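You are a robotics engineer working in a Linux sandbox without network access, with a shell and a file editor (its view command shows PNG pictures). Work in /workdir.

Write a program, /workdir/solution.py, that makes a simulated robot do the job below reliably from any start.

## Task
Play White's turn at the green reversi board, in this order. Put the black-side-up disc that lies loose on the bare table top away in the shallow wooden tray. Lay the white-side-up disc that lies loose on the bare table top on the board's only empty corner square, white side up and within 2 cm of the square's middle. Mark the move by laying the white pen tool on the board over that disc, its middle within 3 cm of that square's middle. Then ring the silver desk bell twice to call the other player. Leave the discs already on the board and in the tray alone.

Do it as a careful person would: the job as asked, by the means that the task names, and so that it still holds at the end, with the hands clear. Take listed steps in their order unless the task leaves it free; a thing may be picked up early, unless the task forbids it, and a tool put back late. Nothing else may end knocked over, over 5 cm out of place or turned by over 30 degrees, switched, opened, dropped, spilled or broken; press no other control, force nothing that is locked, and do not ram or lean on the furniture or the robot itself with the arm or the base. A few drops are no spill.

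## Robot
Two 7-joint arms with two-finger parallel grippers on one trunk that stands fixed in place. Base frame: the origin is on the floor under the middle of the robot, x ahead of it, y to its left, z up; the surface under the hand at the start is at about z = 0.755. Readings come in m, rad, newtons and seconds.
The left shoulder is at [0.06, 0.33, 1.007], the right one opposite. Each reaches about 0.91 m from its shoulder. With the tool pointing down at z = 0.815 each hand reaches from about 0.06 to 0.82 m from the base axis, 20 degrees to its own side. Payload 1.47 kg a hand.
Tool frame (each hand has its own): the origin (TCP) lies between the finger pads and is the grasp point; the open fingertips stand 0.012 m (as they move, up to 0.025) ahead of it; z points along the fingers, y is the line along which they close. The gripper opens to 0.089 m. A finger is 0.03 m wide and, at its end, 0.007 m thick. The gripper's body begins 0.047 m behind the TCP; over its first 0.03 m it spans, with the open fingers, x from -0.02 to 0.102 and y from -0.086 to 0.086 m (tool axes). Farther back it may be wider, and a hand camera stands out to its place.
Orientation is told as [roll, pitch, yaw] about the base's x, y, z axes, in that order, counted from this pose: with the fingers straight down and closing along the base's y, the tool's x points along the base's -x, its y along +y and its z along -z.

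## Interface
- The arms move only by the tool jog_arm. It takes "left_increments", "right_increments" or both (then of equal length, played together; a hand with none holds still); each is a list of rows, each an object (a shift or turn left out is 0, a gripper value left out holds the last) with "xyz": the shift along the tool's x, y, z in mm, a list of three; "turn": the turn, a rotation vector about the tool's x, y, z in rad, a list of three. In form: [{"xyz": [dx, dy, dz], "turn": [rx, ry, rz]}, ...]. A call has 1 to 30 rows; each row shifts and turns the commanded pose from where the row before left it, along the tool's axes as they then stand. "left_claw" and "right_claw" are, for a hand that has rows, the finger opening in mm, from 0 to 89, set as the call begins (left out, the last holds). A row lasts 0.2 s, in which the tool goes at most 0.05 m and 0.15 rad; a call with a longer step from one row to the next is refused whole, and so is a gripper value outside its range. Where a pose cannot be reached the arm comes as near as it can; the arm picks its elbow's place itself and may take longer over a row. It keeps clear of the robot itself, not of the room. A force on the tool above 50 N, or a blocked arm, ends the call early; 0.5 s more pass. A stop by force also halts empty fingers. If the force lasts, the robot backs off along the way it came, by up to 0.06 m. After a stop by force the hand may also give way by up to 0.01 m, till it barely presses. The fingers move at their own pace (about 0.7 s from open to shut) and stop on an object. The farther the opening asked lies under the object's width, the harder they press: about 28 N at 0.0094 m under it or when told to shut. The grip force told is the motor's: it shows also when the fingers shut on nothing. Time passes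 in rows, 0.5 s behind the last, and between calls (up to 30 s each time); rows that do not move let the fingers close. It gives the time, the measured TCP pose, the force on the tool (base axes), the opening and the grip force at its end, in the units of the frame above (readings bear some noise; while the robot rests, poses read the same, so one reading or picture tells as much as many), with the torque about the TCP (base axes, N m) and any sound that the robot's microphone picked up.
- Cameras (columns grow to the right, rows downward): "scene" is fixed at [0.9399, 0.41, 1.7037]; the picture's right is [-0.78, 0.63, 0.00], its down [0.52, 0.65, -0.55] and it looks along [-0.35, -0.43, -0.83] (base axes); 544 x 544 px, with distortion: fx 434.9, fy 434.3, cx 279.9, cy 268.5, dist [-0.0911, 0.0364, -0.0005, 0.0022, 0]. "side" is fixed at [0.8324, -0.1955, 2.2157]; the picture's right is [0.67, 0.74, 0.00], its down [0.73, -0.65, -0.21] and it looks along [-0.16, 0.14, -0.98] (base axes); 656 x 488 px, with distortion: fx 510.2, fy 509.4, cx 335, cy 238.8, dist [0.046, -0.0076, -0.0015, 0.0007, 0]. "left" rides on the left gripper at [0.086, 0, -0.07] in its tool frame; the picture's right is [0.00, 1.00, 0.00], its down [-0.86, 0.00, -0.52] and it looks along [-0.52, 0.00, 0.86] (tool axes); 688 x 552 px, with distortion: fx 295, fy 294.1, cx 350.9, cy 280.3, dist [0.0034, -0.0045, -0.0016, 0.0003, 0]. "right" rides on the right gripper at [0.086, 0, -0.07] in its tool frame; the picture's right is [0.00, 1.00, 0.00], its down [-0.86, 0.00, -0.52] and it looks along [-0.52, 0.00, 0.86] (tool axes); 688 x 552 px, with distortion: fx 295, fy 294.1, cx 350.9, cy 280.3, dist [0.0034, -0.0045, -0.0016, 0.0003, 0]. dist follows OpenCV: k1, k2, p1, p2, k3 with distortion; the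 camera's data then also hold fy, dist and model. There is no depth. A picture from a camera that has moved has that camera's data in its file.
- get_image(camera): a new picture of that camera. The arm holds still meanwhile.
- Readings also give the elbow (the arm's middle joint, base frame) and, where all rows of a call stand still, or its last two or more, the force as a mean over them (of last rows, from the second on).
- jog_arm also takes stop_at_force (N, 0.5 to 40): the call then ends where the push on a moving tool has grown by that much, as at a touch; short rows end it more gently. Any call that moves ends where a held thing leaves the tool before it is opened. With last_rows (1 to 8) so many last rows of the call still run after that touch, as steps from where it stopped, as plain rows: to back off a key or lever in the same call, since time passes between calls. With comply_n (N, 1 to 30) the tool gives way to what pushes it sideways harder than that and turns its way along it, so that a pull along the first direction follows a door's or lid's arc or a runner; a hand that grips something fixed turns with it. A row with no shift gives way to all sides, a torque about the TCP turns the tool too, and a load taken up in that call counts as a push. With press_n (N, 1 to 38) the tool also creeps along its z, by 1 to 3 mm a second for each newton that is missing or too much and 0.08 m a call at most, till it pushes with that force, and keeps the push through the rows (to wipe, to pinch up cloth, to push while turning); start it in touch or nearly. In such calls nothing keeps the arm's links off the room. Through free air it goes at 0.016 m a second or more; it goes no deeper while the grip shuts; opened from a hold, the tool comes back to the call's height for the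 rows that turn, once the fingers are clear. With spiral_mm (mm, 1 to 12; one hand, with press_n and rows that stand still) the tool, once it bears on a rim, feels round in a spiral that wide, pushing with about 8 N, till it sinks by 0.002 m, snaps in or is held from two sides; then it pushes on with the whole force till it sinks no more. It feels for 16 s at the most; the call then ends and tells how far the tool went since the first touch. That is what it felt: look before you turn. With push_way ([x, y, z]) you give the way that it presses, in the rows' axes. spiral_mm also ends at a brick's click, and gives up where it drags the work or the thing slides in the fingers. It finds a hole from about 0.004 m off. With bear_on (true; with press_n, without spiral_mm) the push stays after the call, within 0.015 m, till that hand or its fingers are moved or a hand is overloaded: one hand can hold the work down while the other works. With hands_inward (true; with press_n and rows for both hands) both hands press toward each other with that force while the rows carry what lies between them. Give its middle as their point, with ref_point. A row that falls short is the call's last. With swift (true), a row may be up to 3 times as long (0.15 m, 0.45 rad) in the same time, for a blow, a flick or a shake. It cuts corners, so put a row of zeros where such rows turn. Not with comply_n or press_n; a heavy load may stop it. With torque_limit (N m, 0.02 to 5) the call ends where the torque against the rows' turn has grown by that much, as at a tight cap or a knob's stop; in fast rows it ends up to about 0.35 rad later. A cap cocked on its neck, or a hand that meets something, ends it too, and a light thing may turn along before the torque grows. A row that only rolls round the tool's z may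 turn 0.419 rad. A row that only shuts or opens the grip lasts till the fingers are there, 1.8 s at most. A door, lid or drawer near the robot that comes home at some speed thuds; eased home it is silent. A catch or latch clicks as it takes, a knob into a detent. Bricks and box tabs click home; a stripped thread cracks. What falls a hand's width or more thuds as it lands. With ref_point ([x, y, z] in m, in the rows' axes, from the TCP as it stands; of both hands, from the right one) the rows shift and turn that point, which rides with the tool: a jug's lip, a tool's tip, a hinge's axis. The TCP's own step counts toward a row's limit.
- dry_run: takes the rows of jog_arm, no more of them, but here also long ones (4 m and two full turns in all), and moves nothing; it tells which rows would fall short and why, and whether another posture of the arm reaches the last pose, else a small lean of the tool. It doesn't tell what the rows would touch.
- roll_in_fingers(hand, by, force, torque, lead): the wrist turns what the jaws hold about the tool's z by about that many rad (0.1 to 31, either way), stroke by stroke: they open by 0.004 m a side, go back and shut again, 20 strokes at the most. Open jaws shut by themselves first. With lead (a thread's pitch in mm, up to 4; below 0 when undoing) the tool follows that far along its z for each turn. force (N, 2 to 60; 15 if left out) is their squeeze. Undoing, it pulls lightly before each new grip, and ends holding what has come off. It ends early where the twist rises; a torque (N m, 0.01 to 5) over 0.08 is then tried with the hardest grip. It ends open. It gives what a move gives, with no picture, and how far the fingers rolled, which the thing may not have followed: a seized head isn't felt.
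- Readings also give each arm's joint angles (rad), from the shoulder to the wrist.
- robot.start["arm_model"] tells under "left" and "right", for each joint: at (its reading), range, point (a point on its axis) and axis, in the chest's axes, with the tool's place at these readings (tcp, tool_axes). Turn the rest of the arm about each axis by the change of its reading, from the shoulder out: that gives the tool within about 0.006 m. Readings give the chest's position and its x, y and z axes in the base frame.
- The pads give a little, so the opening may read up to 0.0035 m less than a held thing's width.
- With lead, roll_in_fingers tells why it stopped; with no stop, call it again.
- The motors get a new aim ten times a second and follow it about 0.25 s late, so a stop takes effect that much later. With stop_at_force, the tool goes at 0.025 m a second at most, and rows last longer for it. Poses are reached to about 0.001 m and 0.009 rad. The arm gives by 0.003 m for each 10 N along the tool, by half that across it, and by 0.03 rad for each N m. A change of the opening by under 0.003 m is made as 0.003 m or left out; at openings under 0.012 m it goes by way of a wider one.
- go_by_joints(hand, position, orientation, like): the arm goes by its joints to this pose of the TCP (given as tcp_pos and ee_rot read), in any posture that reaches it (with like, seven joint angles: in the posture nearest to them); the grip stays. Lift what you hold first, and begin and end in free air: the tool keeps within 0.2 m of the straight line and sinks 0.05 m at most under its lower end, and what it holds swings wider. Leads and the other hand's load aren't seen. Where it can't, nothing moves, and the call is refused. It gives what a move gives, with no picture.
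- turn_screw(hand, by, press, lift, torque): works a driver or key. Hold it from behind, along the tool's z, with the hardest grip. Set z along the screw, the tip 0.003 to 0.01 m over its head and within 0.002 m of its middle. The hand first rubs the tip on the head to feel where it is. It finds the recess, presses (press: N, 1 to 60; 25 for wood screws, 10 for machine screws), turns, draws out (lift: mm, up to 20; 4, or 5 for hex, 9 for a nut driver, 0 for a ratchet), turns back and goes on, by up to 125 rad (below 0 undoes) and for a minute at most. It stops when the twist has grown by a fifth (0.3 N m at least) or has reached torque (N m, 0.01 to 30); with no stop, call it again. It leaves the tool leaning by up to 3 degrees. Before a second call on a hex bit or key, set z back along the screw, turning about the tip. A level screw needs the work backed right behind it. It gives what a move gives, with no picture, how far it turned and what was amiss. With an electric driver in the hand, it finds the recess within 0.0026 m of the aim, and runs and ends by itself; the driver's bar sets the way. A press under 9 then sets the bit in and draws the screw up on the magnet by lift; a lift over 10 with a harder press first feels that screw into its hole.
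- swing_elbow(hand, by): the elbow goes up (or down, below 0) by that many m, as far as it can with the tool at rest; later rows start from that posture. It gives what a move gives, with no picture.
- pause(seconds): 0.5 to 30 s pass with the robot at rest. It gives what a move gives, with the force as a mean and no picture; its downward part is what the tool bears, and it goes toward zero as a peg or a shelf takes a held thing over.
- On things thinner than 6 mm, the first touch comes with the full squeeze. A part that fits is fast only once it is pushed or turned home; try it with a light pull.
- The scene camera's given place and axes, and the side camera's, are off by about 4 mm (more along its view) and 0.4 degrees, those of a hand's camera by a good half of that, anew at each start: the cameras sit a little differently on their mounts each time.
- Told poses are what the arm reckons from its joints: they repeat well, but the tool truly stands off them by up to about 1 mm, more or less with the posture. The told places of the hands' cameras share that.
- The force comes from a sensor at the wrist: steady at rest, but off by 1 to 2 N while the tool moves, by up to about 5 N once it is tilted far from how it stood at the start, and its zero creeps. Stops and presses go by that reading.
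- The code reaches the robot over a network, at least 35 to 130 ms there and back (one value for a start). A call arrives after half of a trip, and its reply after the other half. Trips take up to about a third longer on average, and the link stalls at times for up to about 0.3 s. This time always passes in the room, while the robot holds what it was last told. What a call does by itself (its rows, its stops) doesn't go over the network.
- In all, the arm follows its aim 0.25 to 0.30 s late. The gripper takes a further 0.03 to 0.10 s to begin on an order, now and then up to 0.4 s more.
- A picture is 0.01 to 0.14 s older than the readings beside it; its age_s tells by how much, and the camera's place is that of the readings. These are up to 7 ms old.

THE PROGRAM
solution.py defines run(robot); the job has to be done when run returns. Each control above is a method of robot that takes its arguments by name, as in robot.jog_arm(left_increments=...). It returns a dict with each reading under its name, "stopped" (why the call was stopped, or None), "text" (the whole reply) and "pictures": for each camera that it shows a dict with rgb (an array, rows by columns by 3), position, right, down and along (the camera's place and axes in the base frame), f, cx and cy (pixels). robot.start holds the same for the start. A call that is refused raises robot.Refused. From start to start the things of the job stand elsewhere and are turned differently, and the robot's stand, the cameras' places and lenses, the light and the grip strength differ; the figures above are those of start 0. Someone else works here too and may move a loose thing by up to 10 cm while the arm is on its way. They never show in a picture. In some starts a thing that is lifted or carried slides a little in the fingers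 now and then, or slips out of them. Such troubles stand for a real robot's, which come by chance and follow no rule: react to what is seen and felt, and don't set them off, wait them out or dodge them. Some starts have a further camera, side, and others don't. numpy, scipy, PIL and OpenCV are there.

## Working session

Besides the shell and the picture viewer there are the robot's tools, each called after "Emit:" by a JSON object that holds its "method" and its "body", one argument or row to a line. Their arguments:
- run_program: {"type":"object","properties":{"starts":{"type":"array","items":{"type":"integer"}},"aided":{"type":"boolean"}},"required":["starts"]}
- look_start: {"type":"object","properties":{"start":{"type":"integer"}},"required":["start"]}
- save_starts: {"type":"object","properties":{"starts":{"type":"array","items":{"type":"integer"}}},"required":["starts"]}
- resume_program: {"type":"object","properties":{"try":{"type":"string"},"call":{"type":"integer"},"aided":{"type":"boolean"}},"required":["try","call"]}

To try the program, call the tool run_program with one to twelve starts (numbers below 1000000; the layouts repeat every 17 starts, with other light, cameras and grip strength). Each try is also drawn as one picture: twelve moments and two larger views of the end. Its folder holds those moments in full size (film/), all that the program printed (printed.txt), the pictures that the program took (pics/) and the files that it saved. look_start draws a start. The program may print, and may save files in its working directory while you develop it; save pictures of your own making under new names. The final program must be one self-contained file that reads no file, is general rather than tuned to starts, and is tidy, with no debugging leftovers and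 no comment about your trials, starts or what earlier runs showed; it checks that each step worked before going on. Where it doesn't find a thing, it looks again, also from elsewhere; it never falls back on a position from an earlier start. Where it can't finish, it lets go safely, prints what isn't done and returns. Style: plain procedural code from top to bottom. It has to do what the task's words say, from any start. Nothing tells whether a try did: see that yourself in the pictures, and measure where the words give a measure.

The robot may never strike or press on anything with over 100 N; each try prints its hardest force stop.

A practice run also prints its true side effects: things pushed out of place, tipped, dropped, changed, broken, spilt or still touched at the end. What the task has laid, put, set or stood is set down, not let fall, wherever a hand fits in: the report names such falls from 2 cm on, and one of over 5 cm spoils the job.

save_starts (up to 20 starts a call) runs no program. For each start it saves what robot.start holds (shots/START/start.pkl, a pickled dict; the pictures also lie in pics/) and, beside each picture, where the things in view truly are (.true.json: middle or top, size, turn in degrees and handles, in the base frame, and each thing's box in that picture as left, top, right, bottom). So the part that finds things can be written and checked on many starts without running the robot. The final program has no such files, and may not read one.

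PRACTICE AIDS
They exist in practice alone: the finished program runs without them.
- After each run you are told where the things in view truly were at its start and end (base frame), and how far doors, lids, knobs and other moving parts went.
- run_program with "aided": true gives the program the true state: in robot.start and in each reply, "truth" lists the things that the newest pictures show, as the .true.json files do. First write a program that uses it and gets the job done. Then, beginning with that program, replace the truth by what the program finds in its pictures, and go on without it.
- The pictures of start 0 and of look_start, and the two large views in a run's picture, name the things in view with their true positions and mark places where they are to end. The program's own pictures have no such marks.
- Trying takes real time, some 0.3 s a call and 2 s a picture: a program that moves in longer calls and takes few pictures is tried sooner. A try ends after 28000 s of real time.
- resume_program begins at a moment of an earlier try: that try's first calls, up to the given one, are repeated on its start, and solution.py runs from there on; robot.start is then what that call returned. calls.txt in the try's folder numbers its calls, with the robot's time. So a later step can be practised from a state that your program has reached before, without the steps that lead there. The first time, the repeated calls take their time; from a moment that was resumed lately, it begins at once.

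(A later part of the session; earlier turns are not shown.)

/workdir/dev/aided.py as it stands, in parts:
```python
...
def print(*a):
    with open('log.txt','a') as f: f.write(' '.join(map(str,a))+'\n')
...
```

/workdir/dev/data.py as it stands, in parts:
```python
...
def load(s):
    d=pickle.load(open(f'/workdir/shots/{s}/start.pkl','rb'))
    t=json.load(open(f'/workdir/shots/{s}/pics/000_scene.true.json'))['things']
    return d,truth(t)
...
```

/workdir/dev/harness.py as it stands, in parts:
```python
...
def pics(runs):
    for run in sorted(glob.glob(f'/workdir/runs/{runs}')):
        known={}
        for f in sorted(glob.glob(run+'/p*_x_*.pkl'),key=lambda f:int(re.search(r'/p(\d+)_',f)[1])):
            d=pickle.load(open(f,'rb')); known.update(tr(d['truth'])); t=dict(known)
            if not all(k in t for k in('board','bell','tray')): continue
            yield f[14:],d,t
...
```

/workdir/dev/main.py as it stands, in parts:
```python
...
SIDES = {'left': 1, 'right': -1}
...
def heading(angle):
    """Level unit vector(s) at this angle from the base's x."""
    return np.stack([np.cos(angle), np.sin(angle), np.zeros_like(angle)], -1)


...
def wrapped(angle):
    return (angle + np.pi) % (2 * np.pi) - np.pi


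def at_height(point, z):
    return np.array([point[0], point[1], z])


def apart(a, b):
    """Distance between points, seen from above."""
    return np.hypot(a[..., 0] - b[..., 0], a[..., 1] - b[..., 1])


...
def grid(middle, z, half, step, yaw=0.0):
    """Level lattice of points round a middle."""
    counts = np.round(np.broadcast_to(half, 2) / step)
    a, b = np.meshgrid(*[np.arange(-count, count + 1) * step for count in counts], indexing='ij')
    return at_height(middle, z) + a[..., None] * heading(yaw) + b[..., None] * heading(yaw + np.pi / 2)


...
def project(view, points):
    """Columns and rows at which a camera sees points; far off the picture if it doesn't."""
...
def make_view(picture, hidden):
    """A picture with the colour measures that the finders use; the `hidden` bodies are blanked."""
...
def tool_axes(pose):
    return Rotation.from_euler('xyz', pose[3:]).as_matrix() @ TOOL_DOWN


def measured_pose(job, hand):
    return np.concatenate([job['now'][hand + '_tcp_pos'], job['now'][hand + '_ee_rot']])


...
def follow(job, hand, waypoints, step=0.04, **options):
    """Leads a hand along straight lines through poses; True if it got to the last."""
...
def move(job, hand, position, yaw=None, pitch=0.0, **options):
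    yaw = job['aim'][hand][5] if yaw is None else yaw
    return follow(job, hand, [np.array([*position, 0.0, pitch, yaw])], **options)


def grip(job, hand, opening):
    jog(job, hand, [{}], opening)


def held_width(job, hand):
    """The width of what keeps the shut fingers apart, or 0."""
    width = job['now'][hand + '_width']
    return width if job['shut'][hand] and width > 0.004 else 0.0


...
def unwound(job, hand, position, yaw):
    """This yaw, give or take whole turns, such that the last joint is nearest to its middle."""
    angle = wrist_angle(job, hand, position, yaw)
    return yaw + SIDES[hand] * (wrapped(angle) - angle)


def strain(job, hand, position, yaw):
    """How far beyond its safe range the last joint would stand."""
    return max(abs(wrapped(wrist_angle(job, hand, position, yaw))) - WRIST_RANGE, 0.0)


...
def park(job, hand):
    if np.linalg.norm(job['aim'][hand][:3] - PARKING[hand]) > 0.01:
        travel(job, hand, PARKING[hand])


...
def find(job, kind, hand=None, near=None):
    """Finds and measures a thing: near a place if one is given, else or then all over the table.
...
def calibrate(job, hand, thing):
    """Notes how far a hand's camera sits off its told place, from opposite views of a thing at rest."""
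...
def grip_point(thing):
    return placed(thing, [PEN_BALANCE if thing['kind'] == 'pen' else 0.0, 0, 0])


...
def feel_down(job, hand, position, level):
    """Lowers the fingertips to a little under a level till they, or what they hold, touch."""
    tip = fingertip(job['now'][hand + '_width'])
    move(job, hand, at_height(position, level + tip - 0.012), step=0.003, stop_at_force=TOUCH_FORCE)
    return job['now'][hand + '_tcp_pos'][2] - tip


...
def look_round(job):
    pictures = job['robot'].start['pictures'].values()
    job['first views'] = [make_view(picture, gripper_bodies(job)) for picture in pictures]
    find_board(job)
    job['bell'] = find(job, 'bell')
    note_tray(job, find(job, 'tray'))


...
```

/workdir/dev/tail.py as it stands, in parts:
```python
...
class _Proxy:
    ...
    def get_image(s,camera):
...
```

```bash
cd /workdir && sed -n 800,1140p solution.py
```

```text
    """The hand's yaw and its shift off the thing's grip point that leave the fingers most room, and that room."""
    least_room = room_map(job, thing['view'], thing['middle'], thing['middle'][2], thing)
    prints = finger_prints(WIDTHS[thing['kind']] + 2 * GRASP_GAP)
    prints = np.vstack([prints, prints * [1, 0.8, 1]])
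    point, now = grip_point(thing), job['aim'][hand][5]
    yaws = thing['yaw'] + np.array([0, np.pi]) if thing['kind'] == 'pen' else now + np.arange(36) * np.pi / 18
    grasps = [(yaw, shift, least_room(placed({'middle': point, 'yaw': yaw}, prints + [shift, 0, 0])))
              for yaw in yaws for shift in (0.0, -0.007, 0.007)]

    def merit(grasp):
        yaw, shift, room = grasp
        repeats = sum(abs(wrapped(2 * (yaw - old))) < 0.8 for old in failed)
        strains = strain(job, hand, point, yaw) + strain(job, hand, place['middle'], yaw_at(place, thing, yaw))
        return (min(room, 0.01) - 0.3 * abs(shift) - 0.004 * repeats - 0.2 * strains
                - 0.0003 * abs(unwound(job, hand, point, yaw) - now))

    return max(grasps, key=merit)


def unmoved(thing, seen):
    """Whether a thing is seen again near enough to where it was for its planned grasp to hold."""
    turned = thing['kind'] == 'pen' and abs(wrapped(seen['yaw'] - thing['yaw'])) > 0.13
    return apart(seen['middle'], thing['middle']) < 0.012 and not turned


def still_there(job, hand, thing):
    """Whether the lowered hand's camera shows the thing where it was measured."""
    view = take_view(job, hand)
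    if thing['kind'] == 'pen':
        fits = [measure_pen(view, thing)]
    else:
        whole = fit_outline(view, 'pale', circle(DISC_RADIUS, 48), (0.0, DISC_THICK), thing, 0.008)
        fits = [fit_disc(view, thing), whole]
    return any(fit is not None and fit['support'] > 0.45 and apart(fit['middle'], thing['middle']) < 0.008
               for fit in fits)


def feel_down(job, hand, position, level):
    """Lowers the fingertips to a little under a level till they, or what they hold, touch."""
    tip = fingertip(job['now'][hand + '_width'])
    move(job, hand, at_height(position, level + tip - 0.012), step=0.003, stop_at_force=TOUCH_FORCE)
    return job['now'][hand + '_tcp_pos'][2] - tip


def pick_up(job, hand, thing, yaw, shift, wary):
    """Grasps a thing by its sides and lifts it a little; True if it is held.

    If wary, it gives up where the pictures on the way down don't show the thing in its place.
    """
    kind, level = thing['kind'], thing['middle'][2]
    position = grip_point(thing) + shift * heading(yaw)
    highest = max(level, ground(job, grid(position, 0.0, (0.021, 0.036), 0.003, yaw)).max())
    over = at_height(position, max(level + 0.055, highest + 0.04))
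    if not move(job, hand, over, unwound(job, hand, over, yaw), opening=WIDTHS[kind] + 2 * GRASP_GAP):
        return False
    if wary and not still_there(job, hand, thing):
        return False
    touched = feel_down(job, hand, position, level)
    if touched > (level if wary else highest + 0.012) + 0.012 or wary and not still_there(job, hand, thing):
        return False
    if level == job['table'] and wary and not job['gripped']:
        job['table'] = level = touched
    height = max(touched, level - 0.002) + fingertip(WIDTHS[kind]) + 0.001
    move(job, hand, at_height(position, height))
    grip(job, hand, 0.0)
    job['gripped'] = True
    if holds(job, hand, kind):
        move(job, hand, at_height(position, height + 0.012))
    if holds(job, hand, kind):
        return True
    let_go(job, hand)
    return False


def carry(job, hand, kind, position, yaw):
    """Carries a thing low over what is in the way, so that it can't fall far; True if it got there.

    Discs clear the other loose things. The pen, if it starts over the bare table, is tilted to follow the steps.
    """
    start, goal = job['aim'][hand], np.array([*position, 0.0, 0.0, unwound(job, hand, position, yaw)])
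    count = max(apart(start, goal) / 0.02, abs(goal[5] - start[5]) / 0.135)
    path = np.linspace(start, goal, int(count) + 2)
    half, lowest = ((0.085, 0.025), 0.0) if kind == 'pen' else ((0.03, 0.035), PEN_THICK)
    outline = grid([0, 0], 0.0, half, 0.005).reshape(-1, 3)
    below = np.array([ground(job, pose[:3] + outline @ about_z(pose[5]).T) for pose in path])
    pitches = np.linspace(-0.4, 0.4, 17) if kind == 'pen' and below[0].max() == job['table'] else np.zeros(1)
    below = np.maximum(ndimage.maximum_filter1d(below, 3, axis=0), job['table'] + lowest)
    heights = (below[:, None] + np.outer(np.tan(pitches), outline[:, 0])).max(2)
    heights += CARRY_GAP + fingertip(WIDTHS[kind]) / np.cos(pitches)
    path[:, 2], path[:, 4] = heights.min(1), pitches[heights.argmin(1)]
    return follow(job, hand, path) and holds(job, hand, kind)


def let_go(job, hand):
    """Sets down by touch what the hand holds, right where it is, and opens just clear of it; True if it did."""
    position = job['aim'][hand][:3]
    if held_width(job, hand):
        feel_down(job, hand, position, ground(job, position[None])[0])
    width = held_width(job, hand)
    if width:
        grip(job, hand, min(width + RELEASE, WIDE_OPEN))
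    return width > 0


def facing(job, hand, gap):
    """The pose of a hand that points at the other one, with its fingertips that far from the meeting place."""
    side = SIDES[hand]
    position = at_height(MEETING_PLACE, job['table'] + MEETING_HEIGHT)
    position[1] += side * (fingertip(2 * DISC_RADIUS) + gap)
    return np.array([*position, side * np.pi / 2, side * np.pi / 4, unwound(job, hand, position, np.pi)])


def turn_over(job, giver, shift, point):
    """Passes a held disc to the other hand, which so has its other side up, and sets it down at a point."""
    taker, opening = other_hand(giver), 2 * (DISC_RADIUS + GRASP_GAP)
    poses = {hand: [facing(job, hand, gap) for gap in (0.12, -0.003)] for hand in SIDES}
    for hand in (giver, taker):
        poses[hand].insert(0, poses[hand][0] * [1, 1, 1, 0, 0, 1])
    poses[giver][-1][:3] -= shift * tool_axes(poses[giver][-1])[:, 0]
    move(job, giver, at_height(job['aim'][giver], poses[giver][0][2]))
    if follow(job, giver, poses[giver]) and follow(job, taker, poses[taker][:-1], opening=opening):
        if follow(job, taker, poses[taker][-1:], step=0.005, stop_at_force=2 * TOUCH_FORCE):
            grip(job, taker, 0.0)
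    keeper = taker if holds(job, taker, 'white') else giver
    grip(job, other_hand(keeper), opening)
    follow(job, other_hand(keeper), poses[other_hand(keeper)][1::-1])
    park(job, other_hand(keeper))
    follow(job, keeper, poses[keeper][1::-1])
    carry(job, keeper, 'white', point, easy_yaw(job, keeper, point))
    let_go(job, keeper)


def lay_down(job, hand, kind, place, yaw, shift):
    """Carries a held thing to its place; True if it was set down there.

    The pen is lined up first and crosses the edges lengthwise, so that it can't fall in close beside one.
    """
    stops = [place['middle'] + shift * heading(yaw)]
    if kind == 'pen':
        lead = np.clip(-local(place, job['aim'][hand][:3])[0], 0.0, RUN_UP)
        stops.insert(0, stops[0] - lead * heading(place['yaw']))
    arrived = all(carry(job, hand, kind, stop, yaw) for stop in stops)
    return let_go(job, hand) and arrived


def bring(job, hand, kind, survey_place, is_in_place):
    """Takes a loose thing to its place, anew if it is moved or slips, till it is seen there.

    A place has the middle at which the thing's grip point is to lie, and the yaw of the pen or of the hand.
    A thing that has fallen into its place is picked up again and set down, if the fingers fit in.
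    """
    thing = find(job, kind, hand)
    origin, place, failed, unconfirmed = thing['middle'], None, [], None
    for _ in range(TRIES):
        if hand not in job['offsets']:
            calibrate(job, hand, thing)
        place = place or survey_place(job, hand)
        yaw, shift, _ = plan_grasp(job, hand, thing, place, failed)
        seen, near, laid = inspect(job, hand, thing, yaw), thing['middle'], False
        if seen is None:
            failed.append(yaw)
        elif unmoved(thing, seen):
            wary = unconfirmed is None or apart(unconfirmed, seen['middle']) > 0.004
            if pick_up(job, hand, seen, yaw, shift, wary):
                if kind == 'white' and seen['kind'] == 'black':
                    turn_over(job, hand, shift, origin)
                    near = origin
                else:
                    laid = lay_down(job, hand, kind, place, yaw_at(place, seen, yaw), shift)
                    near = job['aim'][hand][:3]
                failed, unconfirmed, place = [], None, None if laid else place
            else:
                failed, unconfirmed = failed + [yaw] * (not wary), seen['middle']
        thing = find(job, kind, hand, near)
        if (laid or failed or plan_grasp(job, hand, thing, place, [])[2] < 0) and is_in_place(job, thing):
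            job['gripped'] = False
            return thing
    raise RuntimeError(f'the {NAMES[kind]} did not get to its place')


# ---------------------------------------------------------------- the steps

def note_tray(job, tray):
    """Keeps a measured tray, with the middles of the discs that lie in it."""
    points = grid(tray['middle'], job['table'] + TRAY_FLOOR, 0.12, 0.003)
    inside = within(tray, TRAY_HALF - DISC_RADIUS, points)
    discs = [measure_disc(tray['view'], rough)
             for colour in ('black', 'white') for rough in spot(colour, [tray['view']], points, inside)]
    job['tray'] = dict(tray, discs=[disc for disc in discs if disc is not None])


def roomiest_spot(job, hand):
    """The place in the tray with most room for a disc between the fingers."""
    tray = job['tray']
    yaws = tray['yaw'] + np.arange(4) * np.pi / 2
    least_room = room_map(job, tray['view'], tray['middle'], job['table'] + TRAY_FLOOR)
    prints = np.vstack([finger_prints(2 * DISC_RADIUS + RELEASE), circle(DISC_RADIUS, 24)[0]])
    spots = grid(tray['middle'], 0.0, TRAY_INNER_HALF - DISC_RADIUS, 0.0005, tray['yaw']).reshape(-1, 3)
    merits = np.array([least_room(spots[:, None] + prints @ about_z(yaw).T)
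                       - 0.2 * strain(job, hand, tray['middle'], yaw)
                       - 0.0003 * abs(wrapped(yaw - job['aim'][hand][5])) for yaw in yaws])
    which, where = np.unravel_index(merits.argmax(), merits.shape)
    return {'middle': spots[where], 'yaw': yaws[which]}


def tray_place(job, hand):
    """A free spot in the tray, measured at the hand's yaw for it, so that what is left of the offset cancels."""
    yaw = roomiest_spot(job, hand)['yaw']
    note_tray(job, inspect(job, hand, job['tray'], yaw) or find(job, 'tray', hand, job['tray']['middle']))
    return roomiest_spot(job, hand)


def is_in_tray(job, disc):
    """Whether a disc lies inside the tray's walls, and not on one of the other discs."""
    tray = observe(job, disc['view'], job['tray'])
    if tray is None or near_any(job['tray']['discs'], 1.6 * DISC_RADIUS, disc['middle']):
        return False
    return within(tray, TRAY_HALF - DISC_RADIUS, disc['middle'])


def update_board(job, view):
    job['board'] = measure_board(view, job['board']) or job['board']


def corner_edges(job):
    """The ways along both edges from the empty corner, that with more empty squares first."""
    empty, yaw = job['board']['empty'], job['board']['yaw']
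    edges = [(np.cumprod(empty[::-1, 7]).sum(), yaw + np.pi), (np.cumprod(empty[7, ::-1]).sum(), yaw - np.pi / 2)]
    return [way for _, way in sorted(edges, reverse=True)]


def corner_place(job, hand):
    """The corner square, a little off the rim, with the fingers closing along an edge."""
    corner = square_middles(job['board'])[7, 7]
    options = [(way, way + sign * np.pi / 2) for way in corner_edges(job) for sign in (-1, 1)]
    way, yaw = min(options, key=lambda option: strain(job, hand, corner, option[1]))
    update_board(job, look_down(job, hand, corner, yaw))
    return {'middle': square_middles(job['board'])[7, 7] + 0.006 * heading(way), 'yaw': yaw}


def off_corner(job, point):
    """How far a point is off the corner square's middle, along the board's axes."""
    return local(job['board'], point)[:2] - 3.5 * SQUARE


def is_on_corner(job, disc):
    """Whether a disc lies white side up near the corner square's middle, and doesn't lean on the rim."""
    update_board(job, disc['view'])
    off = off_corner(job, disc['middle'])
    clear_of_rim = off.max() < WELL_HALF - 3.5 * SQUARE - DISC_RADIUS
    return disc['kind'] == 'white' and np.linalg.norm(off) < 0.014 and clear_of_rim


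def pen_place(job, hand):
    """The pen with its tip inward, on the disc and the rim, along the edge that leads away from the arm."""
    corner = square_middles(job['board'])[7, 7]
    way = max(corner_edges(job), key=lambda way: np.cos(way - bearing(hand, corner)))
    return {'middle': corner - (0.004 + PEN_MIDDLE - PEN_BALANCE) * heading(way), 'yaw': way}


def is_over_disc(job, pen):
    """Whether the pen's middle is near the square's, its body crosses the disc, and the disc is still there."""
    update_board(job, pen['view'])
    if np.linalg.norm(off_corner(job, placed(pen, [PEN_MIDDLE, 0, 0]))) > 0.02:
        return False
    disc = fit_disc(pen['view'], job['laid disc'])
    if disc['support'] < 0.35 or np.linalg.norm(off_corner(job, disc['middle'])) > 0.018:
        raise RuntimeError('the white disc is no longer seen on its square')
    return within(pen, (PEN_BODY_HALF, 0.01), disc['middle'])


def look_round(job):
    pictures = job['robot'].start['pictures'].values()
    job['first views'] = [make_view(picture, gripper_bodies(job)) for picture in pictures]
    find_board(job)
    job['bell'] = find(job, 'bell')
    note_tray(job, find(job, 'tray'))


def put_black_disc_away(job):
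    job['waiting'] = [find(job, 'white')]
    disc = bring(job, nearer_hand(job['tray']['middle']), 'black', tray_place, is_in_tray)
    job['tray']['discs'].append(disc)
    job['waiting'] = []


def lay_white_disc(job):
    hand = nearer_hand(square_middles(job['board'])[7, 7])
    job['laid disc'] = bring(job, hand, 'white', corner_place, is_on_corner)
    job['board']['empty'][7, 7] = False


def lay_pen(job):
    bring(job, nearer_hand(square_middles(job['board'])[7, 7]), 'pen', pen_place, is_over_disc)


def ring_bell(job):
    """Presses the plunger with shut fingers till it has been heard twice; looks again after a miss."""
    hand = nearer_hand(job['bell']['middle'])
    job['clicks'] = 0
    for force in (4, 6, 8, 10):
        bell = find(job, 'bell', hand, job['bell']['middle'])
        yaw = unwound(job, hand, bell['middle'], bearing(hand, bell['middle']) + np.pi)
        pitch = max(apart(bell['middle'], SHOULDERS[hand]) - REACH - 0.01, 0) / 0.24  # leaning out reaches farther
        top = bell['middle'] + BELL_HEIGHT * UP - fingertip(0) * tool_axes([0, 0, 0, 0, pitch, yaw])[:, 2]
        move(job, hand, job['aim'][hand][:3], yaw, pitch, opening=0.0)
        while move(job, hand, top + 0.016 * UP, yaw, pitch) and job['clicks'] < 2:
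            before = job['clicks']
            move(job, hand, top - 0.014 * UP, yaw, pitch, step=0.002, stop_at_force=force)
            if job['clicks'] == before:
                break
        move(job, hand, top + 0.06 * UP, yaw, pitch)
        if job['clicks'] >= 2:
            return
    raise RuntimeError(f"the bell was heard {job['clicks']} times")


STEPS = [('find the board, the bell and the tray', look_round),
         ('put the black disc in the tray', put_black_disc_away),
         ('lay the white disc on the empty corner', lay_white_disc),
         ('lay the pen tool over the white disc', lay_pen),
         ('ring the bell twice', ring_bell)]


def run(robot):
    job = {'robot': robot, 'now': robot.start, 'table': START_SURFACE, 'offsets': {},
           'waiting': [], 'gripped': False, 'shut': dict.fromkeys(SIDES, False), 'clicks': 0}
    job['aim'] = {hand: measured_pose(job, hand) for hand in SIDES}
    for number, (_, step) in enumerate(STEPS):
        try:
            step(job)
        except (RuntimeError, robot.Refused) as trouble:
            print(f'Stopped: {trouble}. Not done: ' + '; '.join(name for name, _ in STEPS[number:]) + '.')
            break
    else:
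        print("White's turn is played.")
    for hand in SIDES:
        let_go(job, hand)
        park(job, hand)
```

View /workdir/m0.png

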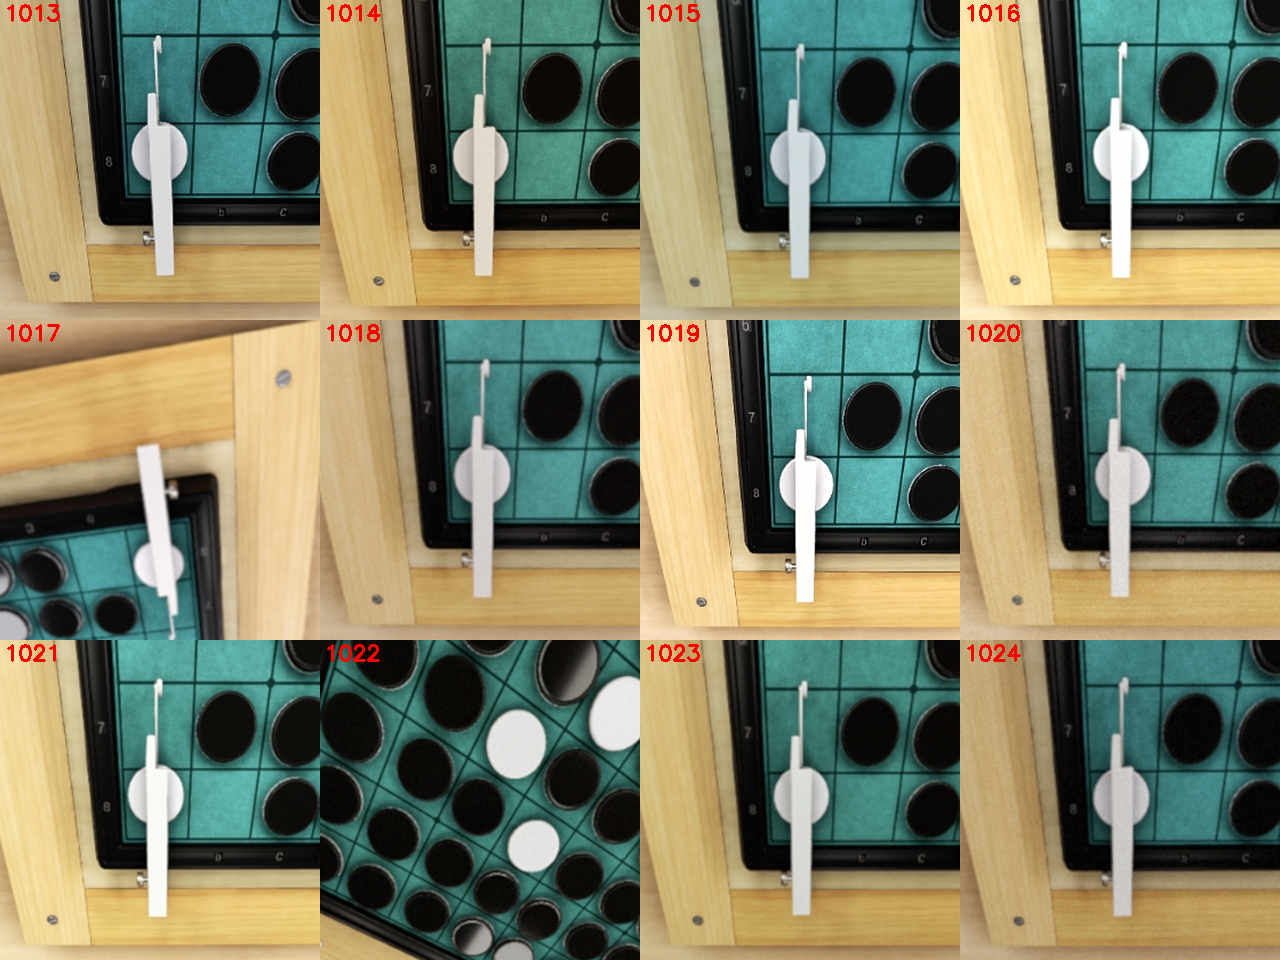

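```bash
cd /workdir && cp dev/main.py dev/main_v8.py && ls runs/030_start1022 runs/030_start1022/pics | head -20; tail -60 runs/030_start1022/calls.txt | cut -c1-150 | head -5; grep -n "" runs/030_start1022/calls.txt | sed -n 125,160p | cut -c1-170; cat dev/mk.sh dev/mkdrop.sh; cat dev/harness.py; ls dev
```

```text
runs/030_start1022:
calls.txt
film
film.png
pics
printed.txt
solution.py

runs/030_start1022/pics:
000_left.json
000_left.png
000_right.json
000_right.png
000_scene.json
000_scene.png
000_side.json
000_side.png
004_right.json
004_right.png
008_left.json
153 201.5 s get_image
154 202.7 s jog_arm
155 202.8 s get_image
156 205.3 s jog_arm
157 205.4 s get_image
125:125 157.5 s jog_arm
126:126 157.7 s get_image
127:127 159.3 s jog_arm
128:128 159.4 s get_image
129:129 160.8 s jog_arm
130:130 160.8 s get_image
131:131 164.7 s jog_arm
132:132 164.8 s get_image
133:133 164.9 s get_image
134:134 165.1 s get_image
135:135 165.3 s get_image
136:136 170.4 s jog_arm
137:137 170.5 s get_image
138:138 171.6 s jog_arm
139:139 171.7 s get_image
140:140 172.9 s jog_arm
141:141 173.0 s get_image
142:142 176.5 s jog_arm
143:143 182.1 s jog_arm
144:144 182.2 s get_image
145:145 186.6 s jog_arm
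146:146 186.7 s get_image
147:147 190.5 s jog_arm
148:148 190.6 s get_image
149:149 195.9 s jog_arm
150:150 199.7 s jog_arm
151:151 199.8 s get_image
152:152 201.4 s jog_arm
153:153 201.5 s get_image
154:154 202.7 s jog_arm
155:155 202.8 s get_image
156:156 205.3 s jog_arm
157:157 205.4 s get_image
158:158 209.3 s jog_arm
159:159 209.4 s get_image
160:160 213.1 s jog_arm
#!/bin/bash
cd /workdir; cat dev/main.py dev/tail.py > solution.py
for a in "$@"; do [ $a = save ] && sed -i 's/_SAVE=False/_SAVE=True/' solution.py; [ $a = noside ] && sed -i 's/_NOSIDE=False/_NOSIDE=True/' solution.py; done; python -c "import solution"
#!/bin/bash
cd /workdir/dev; ./mk.sh save; cat drop.py >> ../solution.py; echo "_NDROP=$1; _OFF=$2" >> ../solution.py; cd ..; python -c "import solution"
import sys,pickle,glob,re,numpy as np
sys.path.insert(0,'/workdir/dev')
from main import *
import main as M
from data import bodies
np.set_printoptions(suppress=True,linewidth=200,precision=4)
Z=0.7244
def tr(t):
    """truth by name"""
    o={}; c=lambda x:np.array(x.get('centre',x.get('top')),float)
    o['black'],o['white']=c(t[0]),c(t[2]); o['black_t'],o['white_t']=t[0].get('tilt'),t[2].get('tilt')
    for x in t:
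        n=x['name']
        if n=='disc tray' and 'top' in x: o['tray']=c(x)
        if n=='pen tool': o['pen']=c(x); o['pen_yaw']=np.radians(x['yaw'])
        if n=='reversi board': o['board']=c(x)
        if n=='bell plunger': o['bell']=c(x)
        if n.startswith('board square'): o['square']=c(x)
    return o
def make_job(t):
    job={'table':Z,'gripped':False,'waiting':[]}
    empty=np.zeros((8,8),bool); empty[7,7]=empty[6,7]=empty[7,6]=empty[7,5]=empty[7,4]=True
    job['board']={'kind':'board','middle':at_height(t['board'],Z+FELT_HEIGHT),'yaw':np.pi/2,'empty':empty}
    job['bell']={'kind':'bell','middle':at_height(t['bell'],Z),'yaw':0.}
    m=at_height(t['tray'],Z)
    job['tray']={'kind':'tray','middle':m,'yaw':np.pi/2,'discs':[{'kind':k,'middle':m+d} for k,d in zip(('black','white','white'),np.array([[.017,-.05,.005],[-.016,0,.005],[.018,.05,.005]]))]}
    return job
def pics(runs):
    for run in sorted(glob.glob(f'/workdir/runs/{runs}')):
        known={}
        for f in sorted(glob.glob(run+'/p*_x_*.pkl'),key=lambda f:int(re.search(r'/p(\d+)_',f)[1])):
            d=pickle.load(open(f,'rb')); known.update(tr(d['truth'])); t=dict(known)
            if not all(k in t for k in('board','bell','tray')): continue
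            yield f[14:],d,t
def true_thing(t,kind):
    p=t[kind].copy(); yaw=0.
    if kind in('tray','bell'): p[2]=Z; yaw=np.pi/2*(kind=='tray')
    elif kind=='pen':
        yaw=t['pen_yaw']; p[2]-=0.0057; p=p+about_z(yaw)@[-0.0205,-0.004,0]
    else: p[2]-=0.0032
    return {'kind':kind,'middle':p,'yaw':yaw}
aided.py
data.py
drop.py
ends.py
geo.py
harness.py
lib0.py
main.py
main_v1.py
main_v2.py
main_v3.py
main_v4.py
main_v5.py
main_v6.py
main_v7.py
main_v8.py
mk.sh
mkdrop.sh
seq.py
sm.py
t2.py
t_124.py
t_blk.py
t_board.py
t_board2.py
t_cnt.py
t_dbg.py
t_fine.py
t_fp.py
t_gl.py
t_gl2.py
t_hug.py
t_mask.py
t_mb.py
t_obs.py
t_odd.py
t_penf.py
t_rad.py
t_rank.py
t_spot.py
t_tol.py
t_tray.py
tail.py
vision.py
```

```bash
cd /workdir && cat dev/tail.py dev/drop.py; ls runs/030_start1022/pics/*.png | sed 's/.*\///' | tr '\n' ' '; python - <<'E'
import glob,cv2,numpy as np,re
fs=[f for f in sorted(glob.glob('runs/030_start1022/pics/*.png')) if 105<=int(re.search(r'/(\d+)_',f.split('pics')[1])[1])<=130]
print(fs)
E
```

```text
# ======== dev tail
import pickle as _pk, functools as _ft, time as _tm
_L={'n':0,'was':{},'t':0}
def _log(*a):
    with open('log.txt','a') as f: f.write(f"{_L['t']:6.1f} "+' '.join(map(str,a))+'\n')
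def _fmt(x):
    if isinstance(x,dict) and 'middle' in x: return f"<{x.get('kind')} {np.round(x['middle'],4).tolist()} yaw={x.get('yaw',0):.3f} s={x.get('support',0):.2f}>"
    if isinstance(x,dict): return '.'
    if isinstance(x,np.ndarray): return str(np.round(x,4).tolist()) if x.size<8 else '[..]'
    if isinstance(x,(list,tuple)): return '['+','.join(_fmt(y) for y in x[:4])+']'
    if isinstance(x,float): return f'{x:.4f}'
    if callable(x): return ''
    return str(x)
def _wrap(name):
    f=globals()[name]
    def g(*a,**k):
        r=f(*a,**k); _log(name,*[_fmt(x) for x in a],'->',_fmt(a[0]['offsets'].get(a[1]) if name=='calibrate' else r)); return r
    globals()[name]=g
for _n in 'turn_over calibrate spot_board measure_board observe find plan_grasp still_there feel_down pick_up carry tray_place corner_place off_corner is_in_tray is_on_corner is_over_disc'.split(): _wrap(_n)
class _Proxy:
    def __init__(s,r):
        s.r=r; s.start=dict(r.start); s.Refused=r.Refused; s.last=r.start
        if _NOSIDE: s.start['pictures']={k:v for k,v in r.start['pictures'].items() if k!='side'}
    def jog_arm(s,**k):
        r=s.r.jog_arm(**k); s.last=r; _L['t']=r['clock']; h='left' if 'left_increments' in k else 'right'
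        _log('   jog',h,len(k[h+'_increments']),r[h+'_tcp_pos'],r[h+'_ee_rot'],'w',r[h+'_width'],'g',r[h+'_grip_force'],'q7',r[h+'_joint angles'][6],r.get('heard') or '',(r['stopped'] or '')[:90]); return r
    def get_image(s,camera):
        r=s.r.get_image(camera=camera); _L['n']+=1; _log('   pic',_L['n'],camera)
        t=r.get('truth')
        if _SAVE: _pk.dump({'pic':r['pictures'][camera],'truth':t,'reading':{k:v for k,v in s.last.items() if k not in('pictures','truth','arm_model')},'cam':camera},open(f"p{_L['n']:02d}_x_{camera}.pkl",'wb'))
        if t:
            by={'black':t[0],'white':t[2]}
            for x in t:
                n=x['name']; k={'pen tool':'pen','reversi board':'board','desk bell':'bell'}.get(n) or ('tray' if n=='disc tray' and 'top' in x else 'square' if n.startswith('board square') else None)
                if k: by[k]=x
            for nm,x in by.items():
                c=np.array(x.get('centre',x.get('top'))); old=_L['was'].get(nm)
                if old is None or np.linalg.norm(old-c)>0.0015: _log('      TRUTH',nm,c.tolist(),'yaw',x.get('yaw'),'tilt',x.get('tilt')); _L['was'][nm]=c
        return r
_run=run; _SAVE=False; _NOSIDE=False
def run(robot):
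    _run(_Proxy(robot))

# ======== forced drops (practice only)
_D={'black':0,'white':0,'pen':0}; _rng=[None]; _follow=follow; _carry=carry; _cur=[None]
def carry(job,hand,kind,position,yaw):
    _cur[0]=kind if _D[kind]<_NDROP[kind] else None
    r=_carry(job,hand,kind,position,yaw); _cur[0]=None; return r
def follow(job,hand,waypoints,*a,**k):
    kind=_cur[0]
    if kind is None: return _follow(job,hand,waypoints,*a,**k)
    _cur[0]=None
    if _rng[0] is None: _rng[0]=np.random.default_rng(int(abs(job['board']['middle'][0])*1e9)%100000)
    P=np.array(waypoints); t=np.linspace(0,len(P)-1,400); F=np.column_stack([np.interp(t,np.arange(len(P)),P[:,i]) for i in range(6)])
    g=ground(job,F[:,:3]); e=np.flatnonzero(np.diff(g)>0.012)
    if _OFF[kind]=='end' and kind=='pen' and g[-1]<job['table']+0.04: return _follow(job,hand,waypoints,*a,**k)
    if _OFF[kind]=='end':
        _D[kind]+=1; _follow(job,hand,waypoints); mid=P[-1]+np.r_[_rng[0].uniform(-.008,.008,2),0,0,0,0]; _follow(job,hand,[mid]); _log('DROP',kind,'end')
        grip(job,hand,WIDTHS[kind]+0.004); _follow(job,hand,[mid]); _follow(job,hand,[mid+[0,0,0.03,0,0,0]]); grip(job,hand,0.0)
        return False
    if not len(e): return _follow(job,hand,waypoints,*a,**k)
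    _D[kind]+=1; s=apart(F,F[0]); off=_rng[0].uniform(*_OFF[kind]); at=s[e[0]]+off
    n=int(t[np.argmin(abs(s-at))]); mid=F[np.argmin(abs(s-at))]
    _follow(job,hand,[*P[:n+1],mid])
    _log('DROP',kind,'off',round(off,4),'height',round(mid[2]-0.025-job['table'],3))
    grip(job,hand,WIDTHS[kind]+0.004); _follow(job,hand,[mid]); _follow(job,hand,[mid+[0,0,0.03,0,0,0]]); grip(job,hand,0.0)
    return False
000_left.png 000_right.png 000_scene.png 000_side.png 004_right.png 008_left.png 010_left.png 012_left.png 015_left.png 017_left.png 019_left.png 021_left.png 024_left.png 026_left.png 028_left.png 031_left.png 033_left.png 036_left.png 038_left.png 040_left.png 042_left.png 045_left.png 047_left.png 050_left.png 053_left.png 055_left.png 057_left.png 060_left.png 062_left.png 074_left.png 076_left.png 080_right.png 083_right.png 085_right.png 087_right.png 090_right.png 092_right.png 095_right.png 097_right.png 099_right.png 102_right.png 104_right.png 106_right.png 117_right.png 120_right.png 122_right.png 124_right.png 127_right.png 129_right.png 131_right.png 141_right.png 143_right.png 145_right.png 147_right.png 149_right.png 151_right.png 154_right.png 156_scene.png 157_right.png 158_left.png 159_side.png 161_right.png 163_right.png 165_right.png 169_left.png 172_left.png 174_left.png 178_right.png 180_right.png 182_right.png 184_right.png 186_right.png 189_right.png 191_right.png 193_right.png 195_right.png 198_right.png 201_left.png 204_left.png 206_left.png 209_right.png 212_right.png 214_right.png 217_left.png 220_left.png 222_left.png 225_right.png 227_right.png 229_right.png 231_right.png 234_right.png 236_right.png 238_right.png 240_right.png 242_right.png 244_right.png ['runs/030_start1022/pics/106_right.png', 'runs/030_start1022/pics/117_right.png', 'runs/030_start1022/pics/120_right.png',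 'runs/030_start1022/pics/122_right.png', 'runs/030_start1022/pics/124_right.png', 'runs/030_start1022/pics/127_right.png', 'runs/030_start1022/pics/129_right.png']
```

```bash
cd /workdir && cat > dev/t_roll.py <<'E'
from harness import *
import cv2
rows=[]
for name,d,t in pics('0*'):
    if d['cam'] not in('left','right') or not d['truth']: continue
    p=[x for x in d['truth'] if x['name']=='pen tool']
    if not p: continue
    p=p[0]
    if (p.get('tilt') or 0)>8:
        v=make_view(d['pic'],[]); c=np.array(p.get('centre',p.get('top')))
        dist=apart(c,v['position']); h=v['position'][2]-c[2]
        if dist<0.12 and h>0.2: rows.append((name,p.get('tilt'),p['yaw'],np.round(c,3).tolist(),round(dist,3)))
for r in rows: print(r)
pickle.dump(rows,open('/workdir/dev/rolled.pkl','wb'))
E
cd dev && time python t_roll.py | awk -F"'" '{split($2,a,"/"); if(a[1]!=last){print; last=a[1]} n[a[1]]++} END{for(k in n) printf "%s:%d ",k,n[k]}' | cut -c1-1200; python - <<'E'
import pickle,glob
d=pickle.load(open(sorted(glob.glob('/workdir/runs/025_start137/p*_x_right.pkl'))[-1],'rb'))
print([x for x in d['truth'] if x['name']=='pen tool'])
E
```

```text
('015_start126/p95_x_right.pkl', 180, -77.0, [0.454, -0.08, 0.73], np.float64(0.08))
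('019_start128/p57_x_right.pkl', 21, -86.0, [0.61, -0.051, 0.786], np.float64(0.087))
('019_start129/p58_x_right.pkl', 21, -84.0, [0.61, 0.035, 0.754], np.float64(0.055))
('020_start126/p41_x_right.pkl', 31, -84.0, [0.605, 0.012, 0.764], np.float64(0.031))
('021_start134/p36_x_right.pkl', 20, -90.0, [0.614, 0.041, 0.752], np.float64(0.065))
('022_start139/p46_x_right.pkl', 90, -93.0, [0.495, -0.089, 0.766], np.float64(0.072))
('022_start141/p39_x_right.pkl', 13, -51.0, [0.5, -0.035, 0.745], np.float64(0.094))
('024_start136/p52_x_right.pkl', 23, 0.0, [0.47, -0.047, 0.756], np.float64(0.115))
('024_start137/p36_x_right.pkl', 14, 18.0, [0.434, -0.046, 0.746], np.float64(0.117))
('024_start139/p41_x_right.pkl', 19, -9.0, [0.456, -0.106, 0.752], np.float64(0.053))
('024_start140/p45_x_right.pkl', 94, 13.0, [0.503, -0.081, 0.748], np.float64(0.095))
('024_start141/p40_x_right.pkl', 21, 0.0, [0.599, -0.049, 0.785], np.float64(0.079))
('024_start142/p44_x_right.pkl', 17, -4.0, [0.495, -0.139, 0.75], np.float64(0.085))
('024_start143/p54_x_right.pkl', 90, 76.0, [0.439, -0.072, 0.731], np.float64(0.118))
('025_start137/p39_x_right.pkl', 22, 2.0, [0.552, -0.05, 0.786], np.float64(0.053))
('025_start138/p46_x_right.pkl', 17, -24.0, [0.45, -0.044, 0.75], np.float64(0.052))
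('025_start139/p41_x_right.pkl', 19, -5.0, [0.454, -0.096, 0.751], np.float64(0.01))
('025_start140/p49_x_right.pkl', 90, 0.0, [0.52, -0.116, 0.76], np.float64(0.096))
('025_start141/p40_x_right.pkl', 20, -5.0, [0.51, -0.054, 0.753], np.float64(0.104))
('025_start142/p48_x_right.pkl', 22, 4.0, [0.517, -0.096, 0.755], np.float64(0.088))
('025_start143/p53_x_right.pkl', 20, -16.0, [0.461, -0.114, 0.753], np.float64(0.078))
('025_start144/p48_x_right.pkl', 21, 0.0, [0.463, -0.15, 0.754], np.float64(0.069))
024_start139:7 021_start134:10 025_start140:27 025_start141:15 024_start140:35 019_start128:7 025_start142:17 024_start141:7 022_start139:10 019_start129:40 025_start143:17 024_start142:8 025_start144:77 024_start143:27 020_start126:33 025_start137:20 024_start136:7 025_start138:6 024_start137:7 015_start126:7 025_start139:15 022_start141:7 
[{'name': 'pen tool', 'centre': [0.602, -0.052, 0.79], 'size': [0.135, 0.02, 0.011], 'yaw': 1.0, 'tilt': 90, 'foot_top_z': [0.772, 0.808]}]
real	0m7.594s
user	0m3.725s
sys	0m1.991s
```

```bash
cd /workdir/dev && cat > t_roll2.py <<'E'
from harness import *
import cv2,json
rows=[r for r in pickle.load(open('rolled.pkl','rb')) if r[1]>45]
seen={}; tiles=[]
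def tile(v,c,yaw,label):
    P=grid(c,c[2],(0.085,0.03),0.00033,yaw)[::-1,::-1]
    col,row=(x.astype(np.float32) for x in project(v,P))
    im=cv2.remap(np.asarray(v['rgb']),col,row,cv2.INTER_CUBIC)[:,:,::-1].copy()
    cv2.putText(im,label,(2,14),0,0.45,(0,0,255),1); return im
for name,tilt,yaw,c,dist in rows:
    key=(name.split('/')[0],round(c[0],2),round(c[1],2))
    if dist>0.075 and key[0][:3] not in('015',) : continue
    seen[key]=seen.get(key,0)+1
    if seen[key]>1: continue
    d=pickle.load(open('/workdir/runs/'+name,'rb')); v=make_view(d['pic'],[])
    tiles.append(tile(v,np.array(c),np.radians(yaw),f"{name[:3]}_{name[9:12]} {name.split('/')[1][:4]} {tilt}")); print(name,tilt,yaw,c)
while len(tiles)%7: tiles.append(tiles[0]*0)
cv2.imwrite('/workdir/m1.png',np.vstack([np.hstack(tiles[i:i+7]) for i in range(0,len(tiles),7)]))
E
python t_roll2.py
```

```text
015_start126/p95_x_right.pkl 180 -77.0 [0.454, -0.08, 0.73]
015_start126/p100_x_right.pkl 179 -90.0 [0.598, -0.096, 0.79]
022_start139/p46_x_right.pkl 90 -93.0 [0.495, -0.089, 0.766]
024_start140/p46_x_right.pkl 94 13.0 [0.503, -0.081, 0.748]
024_start140/p133_x_right.pkl 90 0.0 [0.654, -0.104, 0.79]
024_start143/p55_x_right.pkl 90 76.0 [0.439, -0.072, 0.731]
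024_start143/p85_x_right.pkl 90 0.0 [0.601, -0.103, 0.79]
025_start137/p56_x_right.pkl 90 -6.0 [0.586, -0.045, 0.787]
025_start137/p61_x_right.pkl 90 1.0 [0.602, -0.052, 0.79]
025_start139/p53_x_right.pkl 90 68.0 [0.428, -0.117, 0.731]
025_start140/p50_x_right.pkl 90 0.0 [0.52, -0.116, 0.76]
025_start140/p58_x_right.pkl 90 -6.0 [0.504, -0.106, 0.752]
025_start140/p65_x_right.pkl 90 0.0 [0.643, -0.103, 0.795]
025_start143/p71_x_right.pkl 90 62.0 [0.513, -0.101, 0.766]
025_start144/p57_x_right.pkl 90 30.0 [0.454, -0.159, 0.751]
```

View /workdir/m1.png

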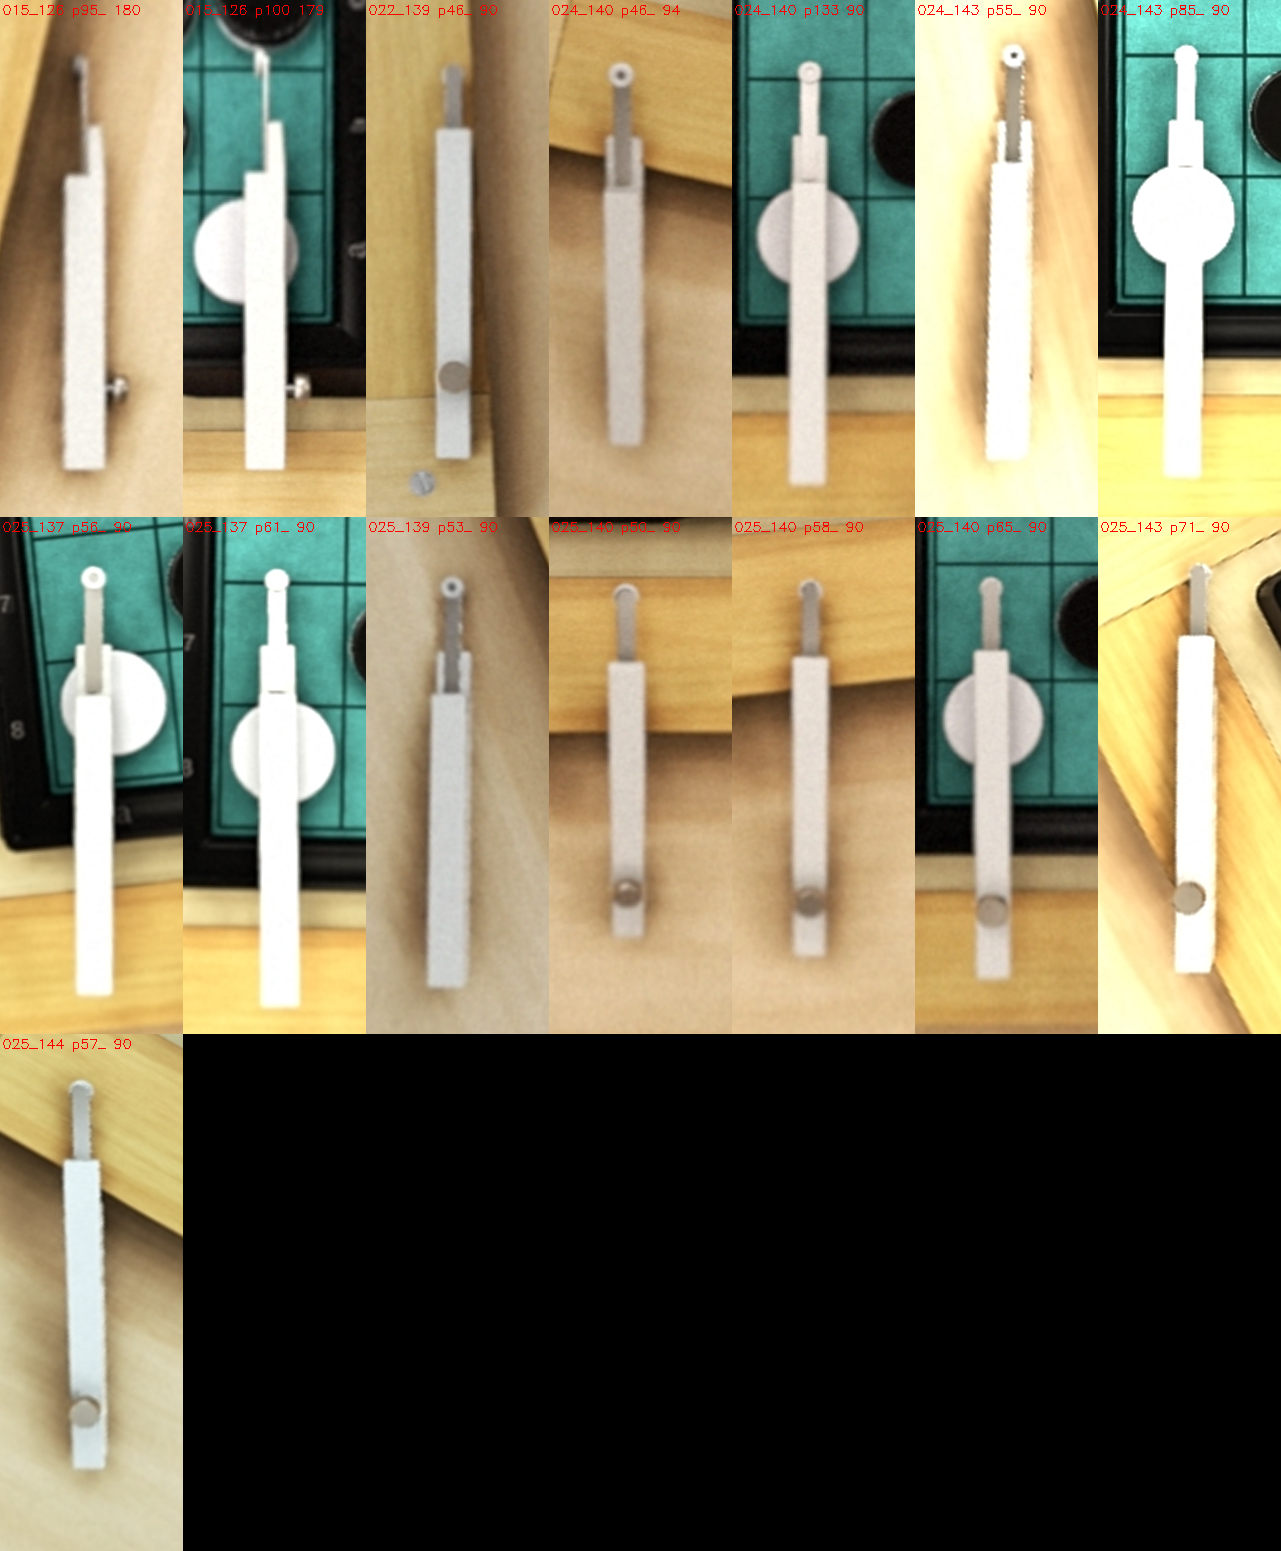

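```bash
cd /workdir && cat > dev/exp_roll.py <<'E'

# ======== roll experiment
def _truth(job,hand):
    r=job['robot'].get_image(camera=hand); p=[x for x in r['truth'] if x['name']=='pen tool'][0]
    c=np.array(p['centre']); yaw=np.radians(p['yaw'])
    return p,{'kind':'pen','middle':at_height(c-0.0205*heading(yaw),job['table']),'yaw':yaw}
def run(robot):
    job = {'robot': robot, 'now': robot.start, 'table': 0.7244, 'offsets': {},
           'waiting': [], 'gripped': False, 'shut': dict.fromkeys(SIDES, False), 'clicks': 0}
    job['aim'] = {hand: measured_pose(job, hand) for hand in SIDES}
    look_round(job); hand='right'
    pen=find(job,'pen',hand); calibrate(job,hand,pen)
    print('board',job['board']['middle'],'table',job['table'])
    first=True
    for ang,high in _CASES:
        p,pen=_truth(job,hand)
        yaw=min([pen['yaw'],pen['yaw']+np.pi],key=lambda y:strain(job,hand,pen['middle'],y)+0.001*abs(wrapped(y-job['aim'][hand][5])))
        pos=grip_point(pen); over=at_height(pos,job['table']+0.06)
        move(job,hand,over,unwound(job,hand,over,yaw),opening=0.035)
        t=feel_down(job,hand,pos,job['table']); job['table']=t
        move(job,hand,at_height(pos,t+0.025+high)); grip(job,hand,0.0); w=held_width(job,hand)
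        move(job,hand,at_height(pos,t+0.06))
        if first: spot_=np.array([0.33,-0.15,0]); first=False; Y=np.pi
        yaw=unwound(job,hand,spot_,Y if abs(wrapped(job['aim'][hand][5]-Y))<1.6 else 0.0)
        move(job,hand,at_height(spot_,t+0.06),yaw)
        roll=np.radians(ang)
        pose=np.array([spot_[0],spot_[1],t+0.05,roll,0,yaw]); ok=follow(job,hand,[pose])
        pose[2]=t+0.005; follow(job,hand,[pose],step=0.003,stop_at_force=2)
        z=job['now'][hand+'_tcp_pos'][2]-t; tq=job['now'][hand+'_torque']; f=job['now'][hand+'_ft_force']
        job['robot'].get_image(camera='scene')
        pose=job['aim'][hand].copy(); pose[2]+=0.003
        follow(job,hand,[pose],opening=w+0.004); follow(job,hand,[pose]); f2=job['now'][hand+'_ft_force']
        pose[:3]-=0.03*tool_axes(pose)[:,2]; follow(job,hand,[pose],step=0.005)
        pose[2]+=0.06; pose[3]=0; follow(job,hand,[pose])
        q,_=_truth(job,hand)
        print(f"ang {ang} high {high} w {w:.4f} ok {ok} tcp z {z:.4f} expect {0.025*np.cos(roll)+(w/2+0.007)*abs(np.sin(roll)):.4f} f {f} {f2} tq {tq} tilt {p.get('tilt')} -> {q.get('tilt')} yaw {q['yaw']} at {q['centre']}")
    for hand in SIDES: park(job,hand)
E
(cat dev/main.py dev/exp_roll.py; echo "_CASES=[(50,.006),(50,.001),(55,.006),(55,.001),(45,.006),(45,.001),(60,.006),(60,.001),(-50,.006),(-50,.004)]") > solution.py; python -c "import solution"
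```

```text
(no output)
```

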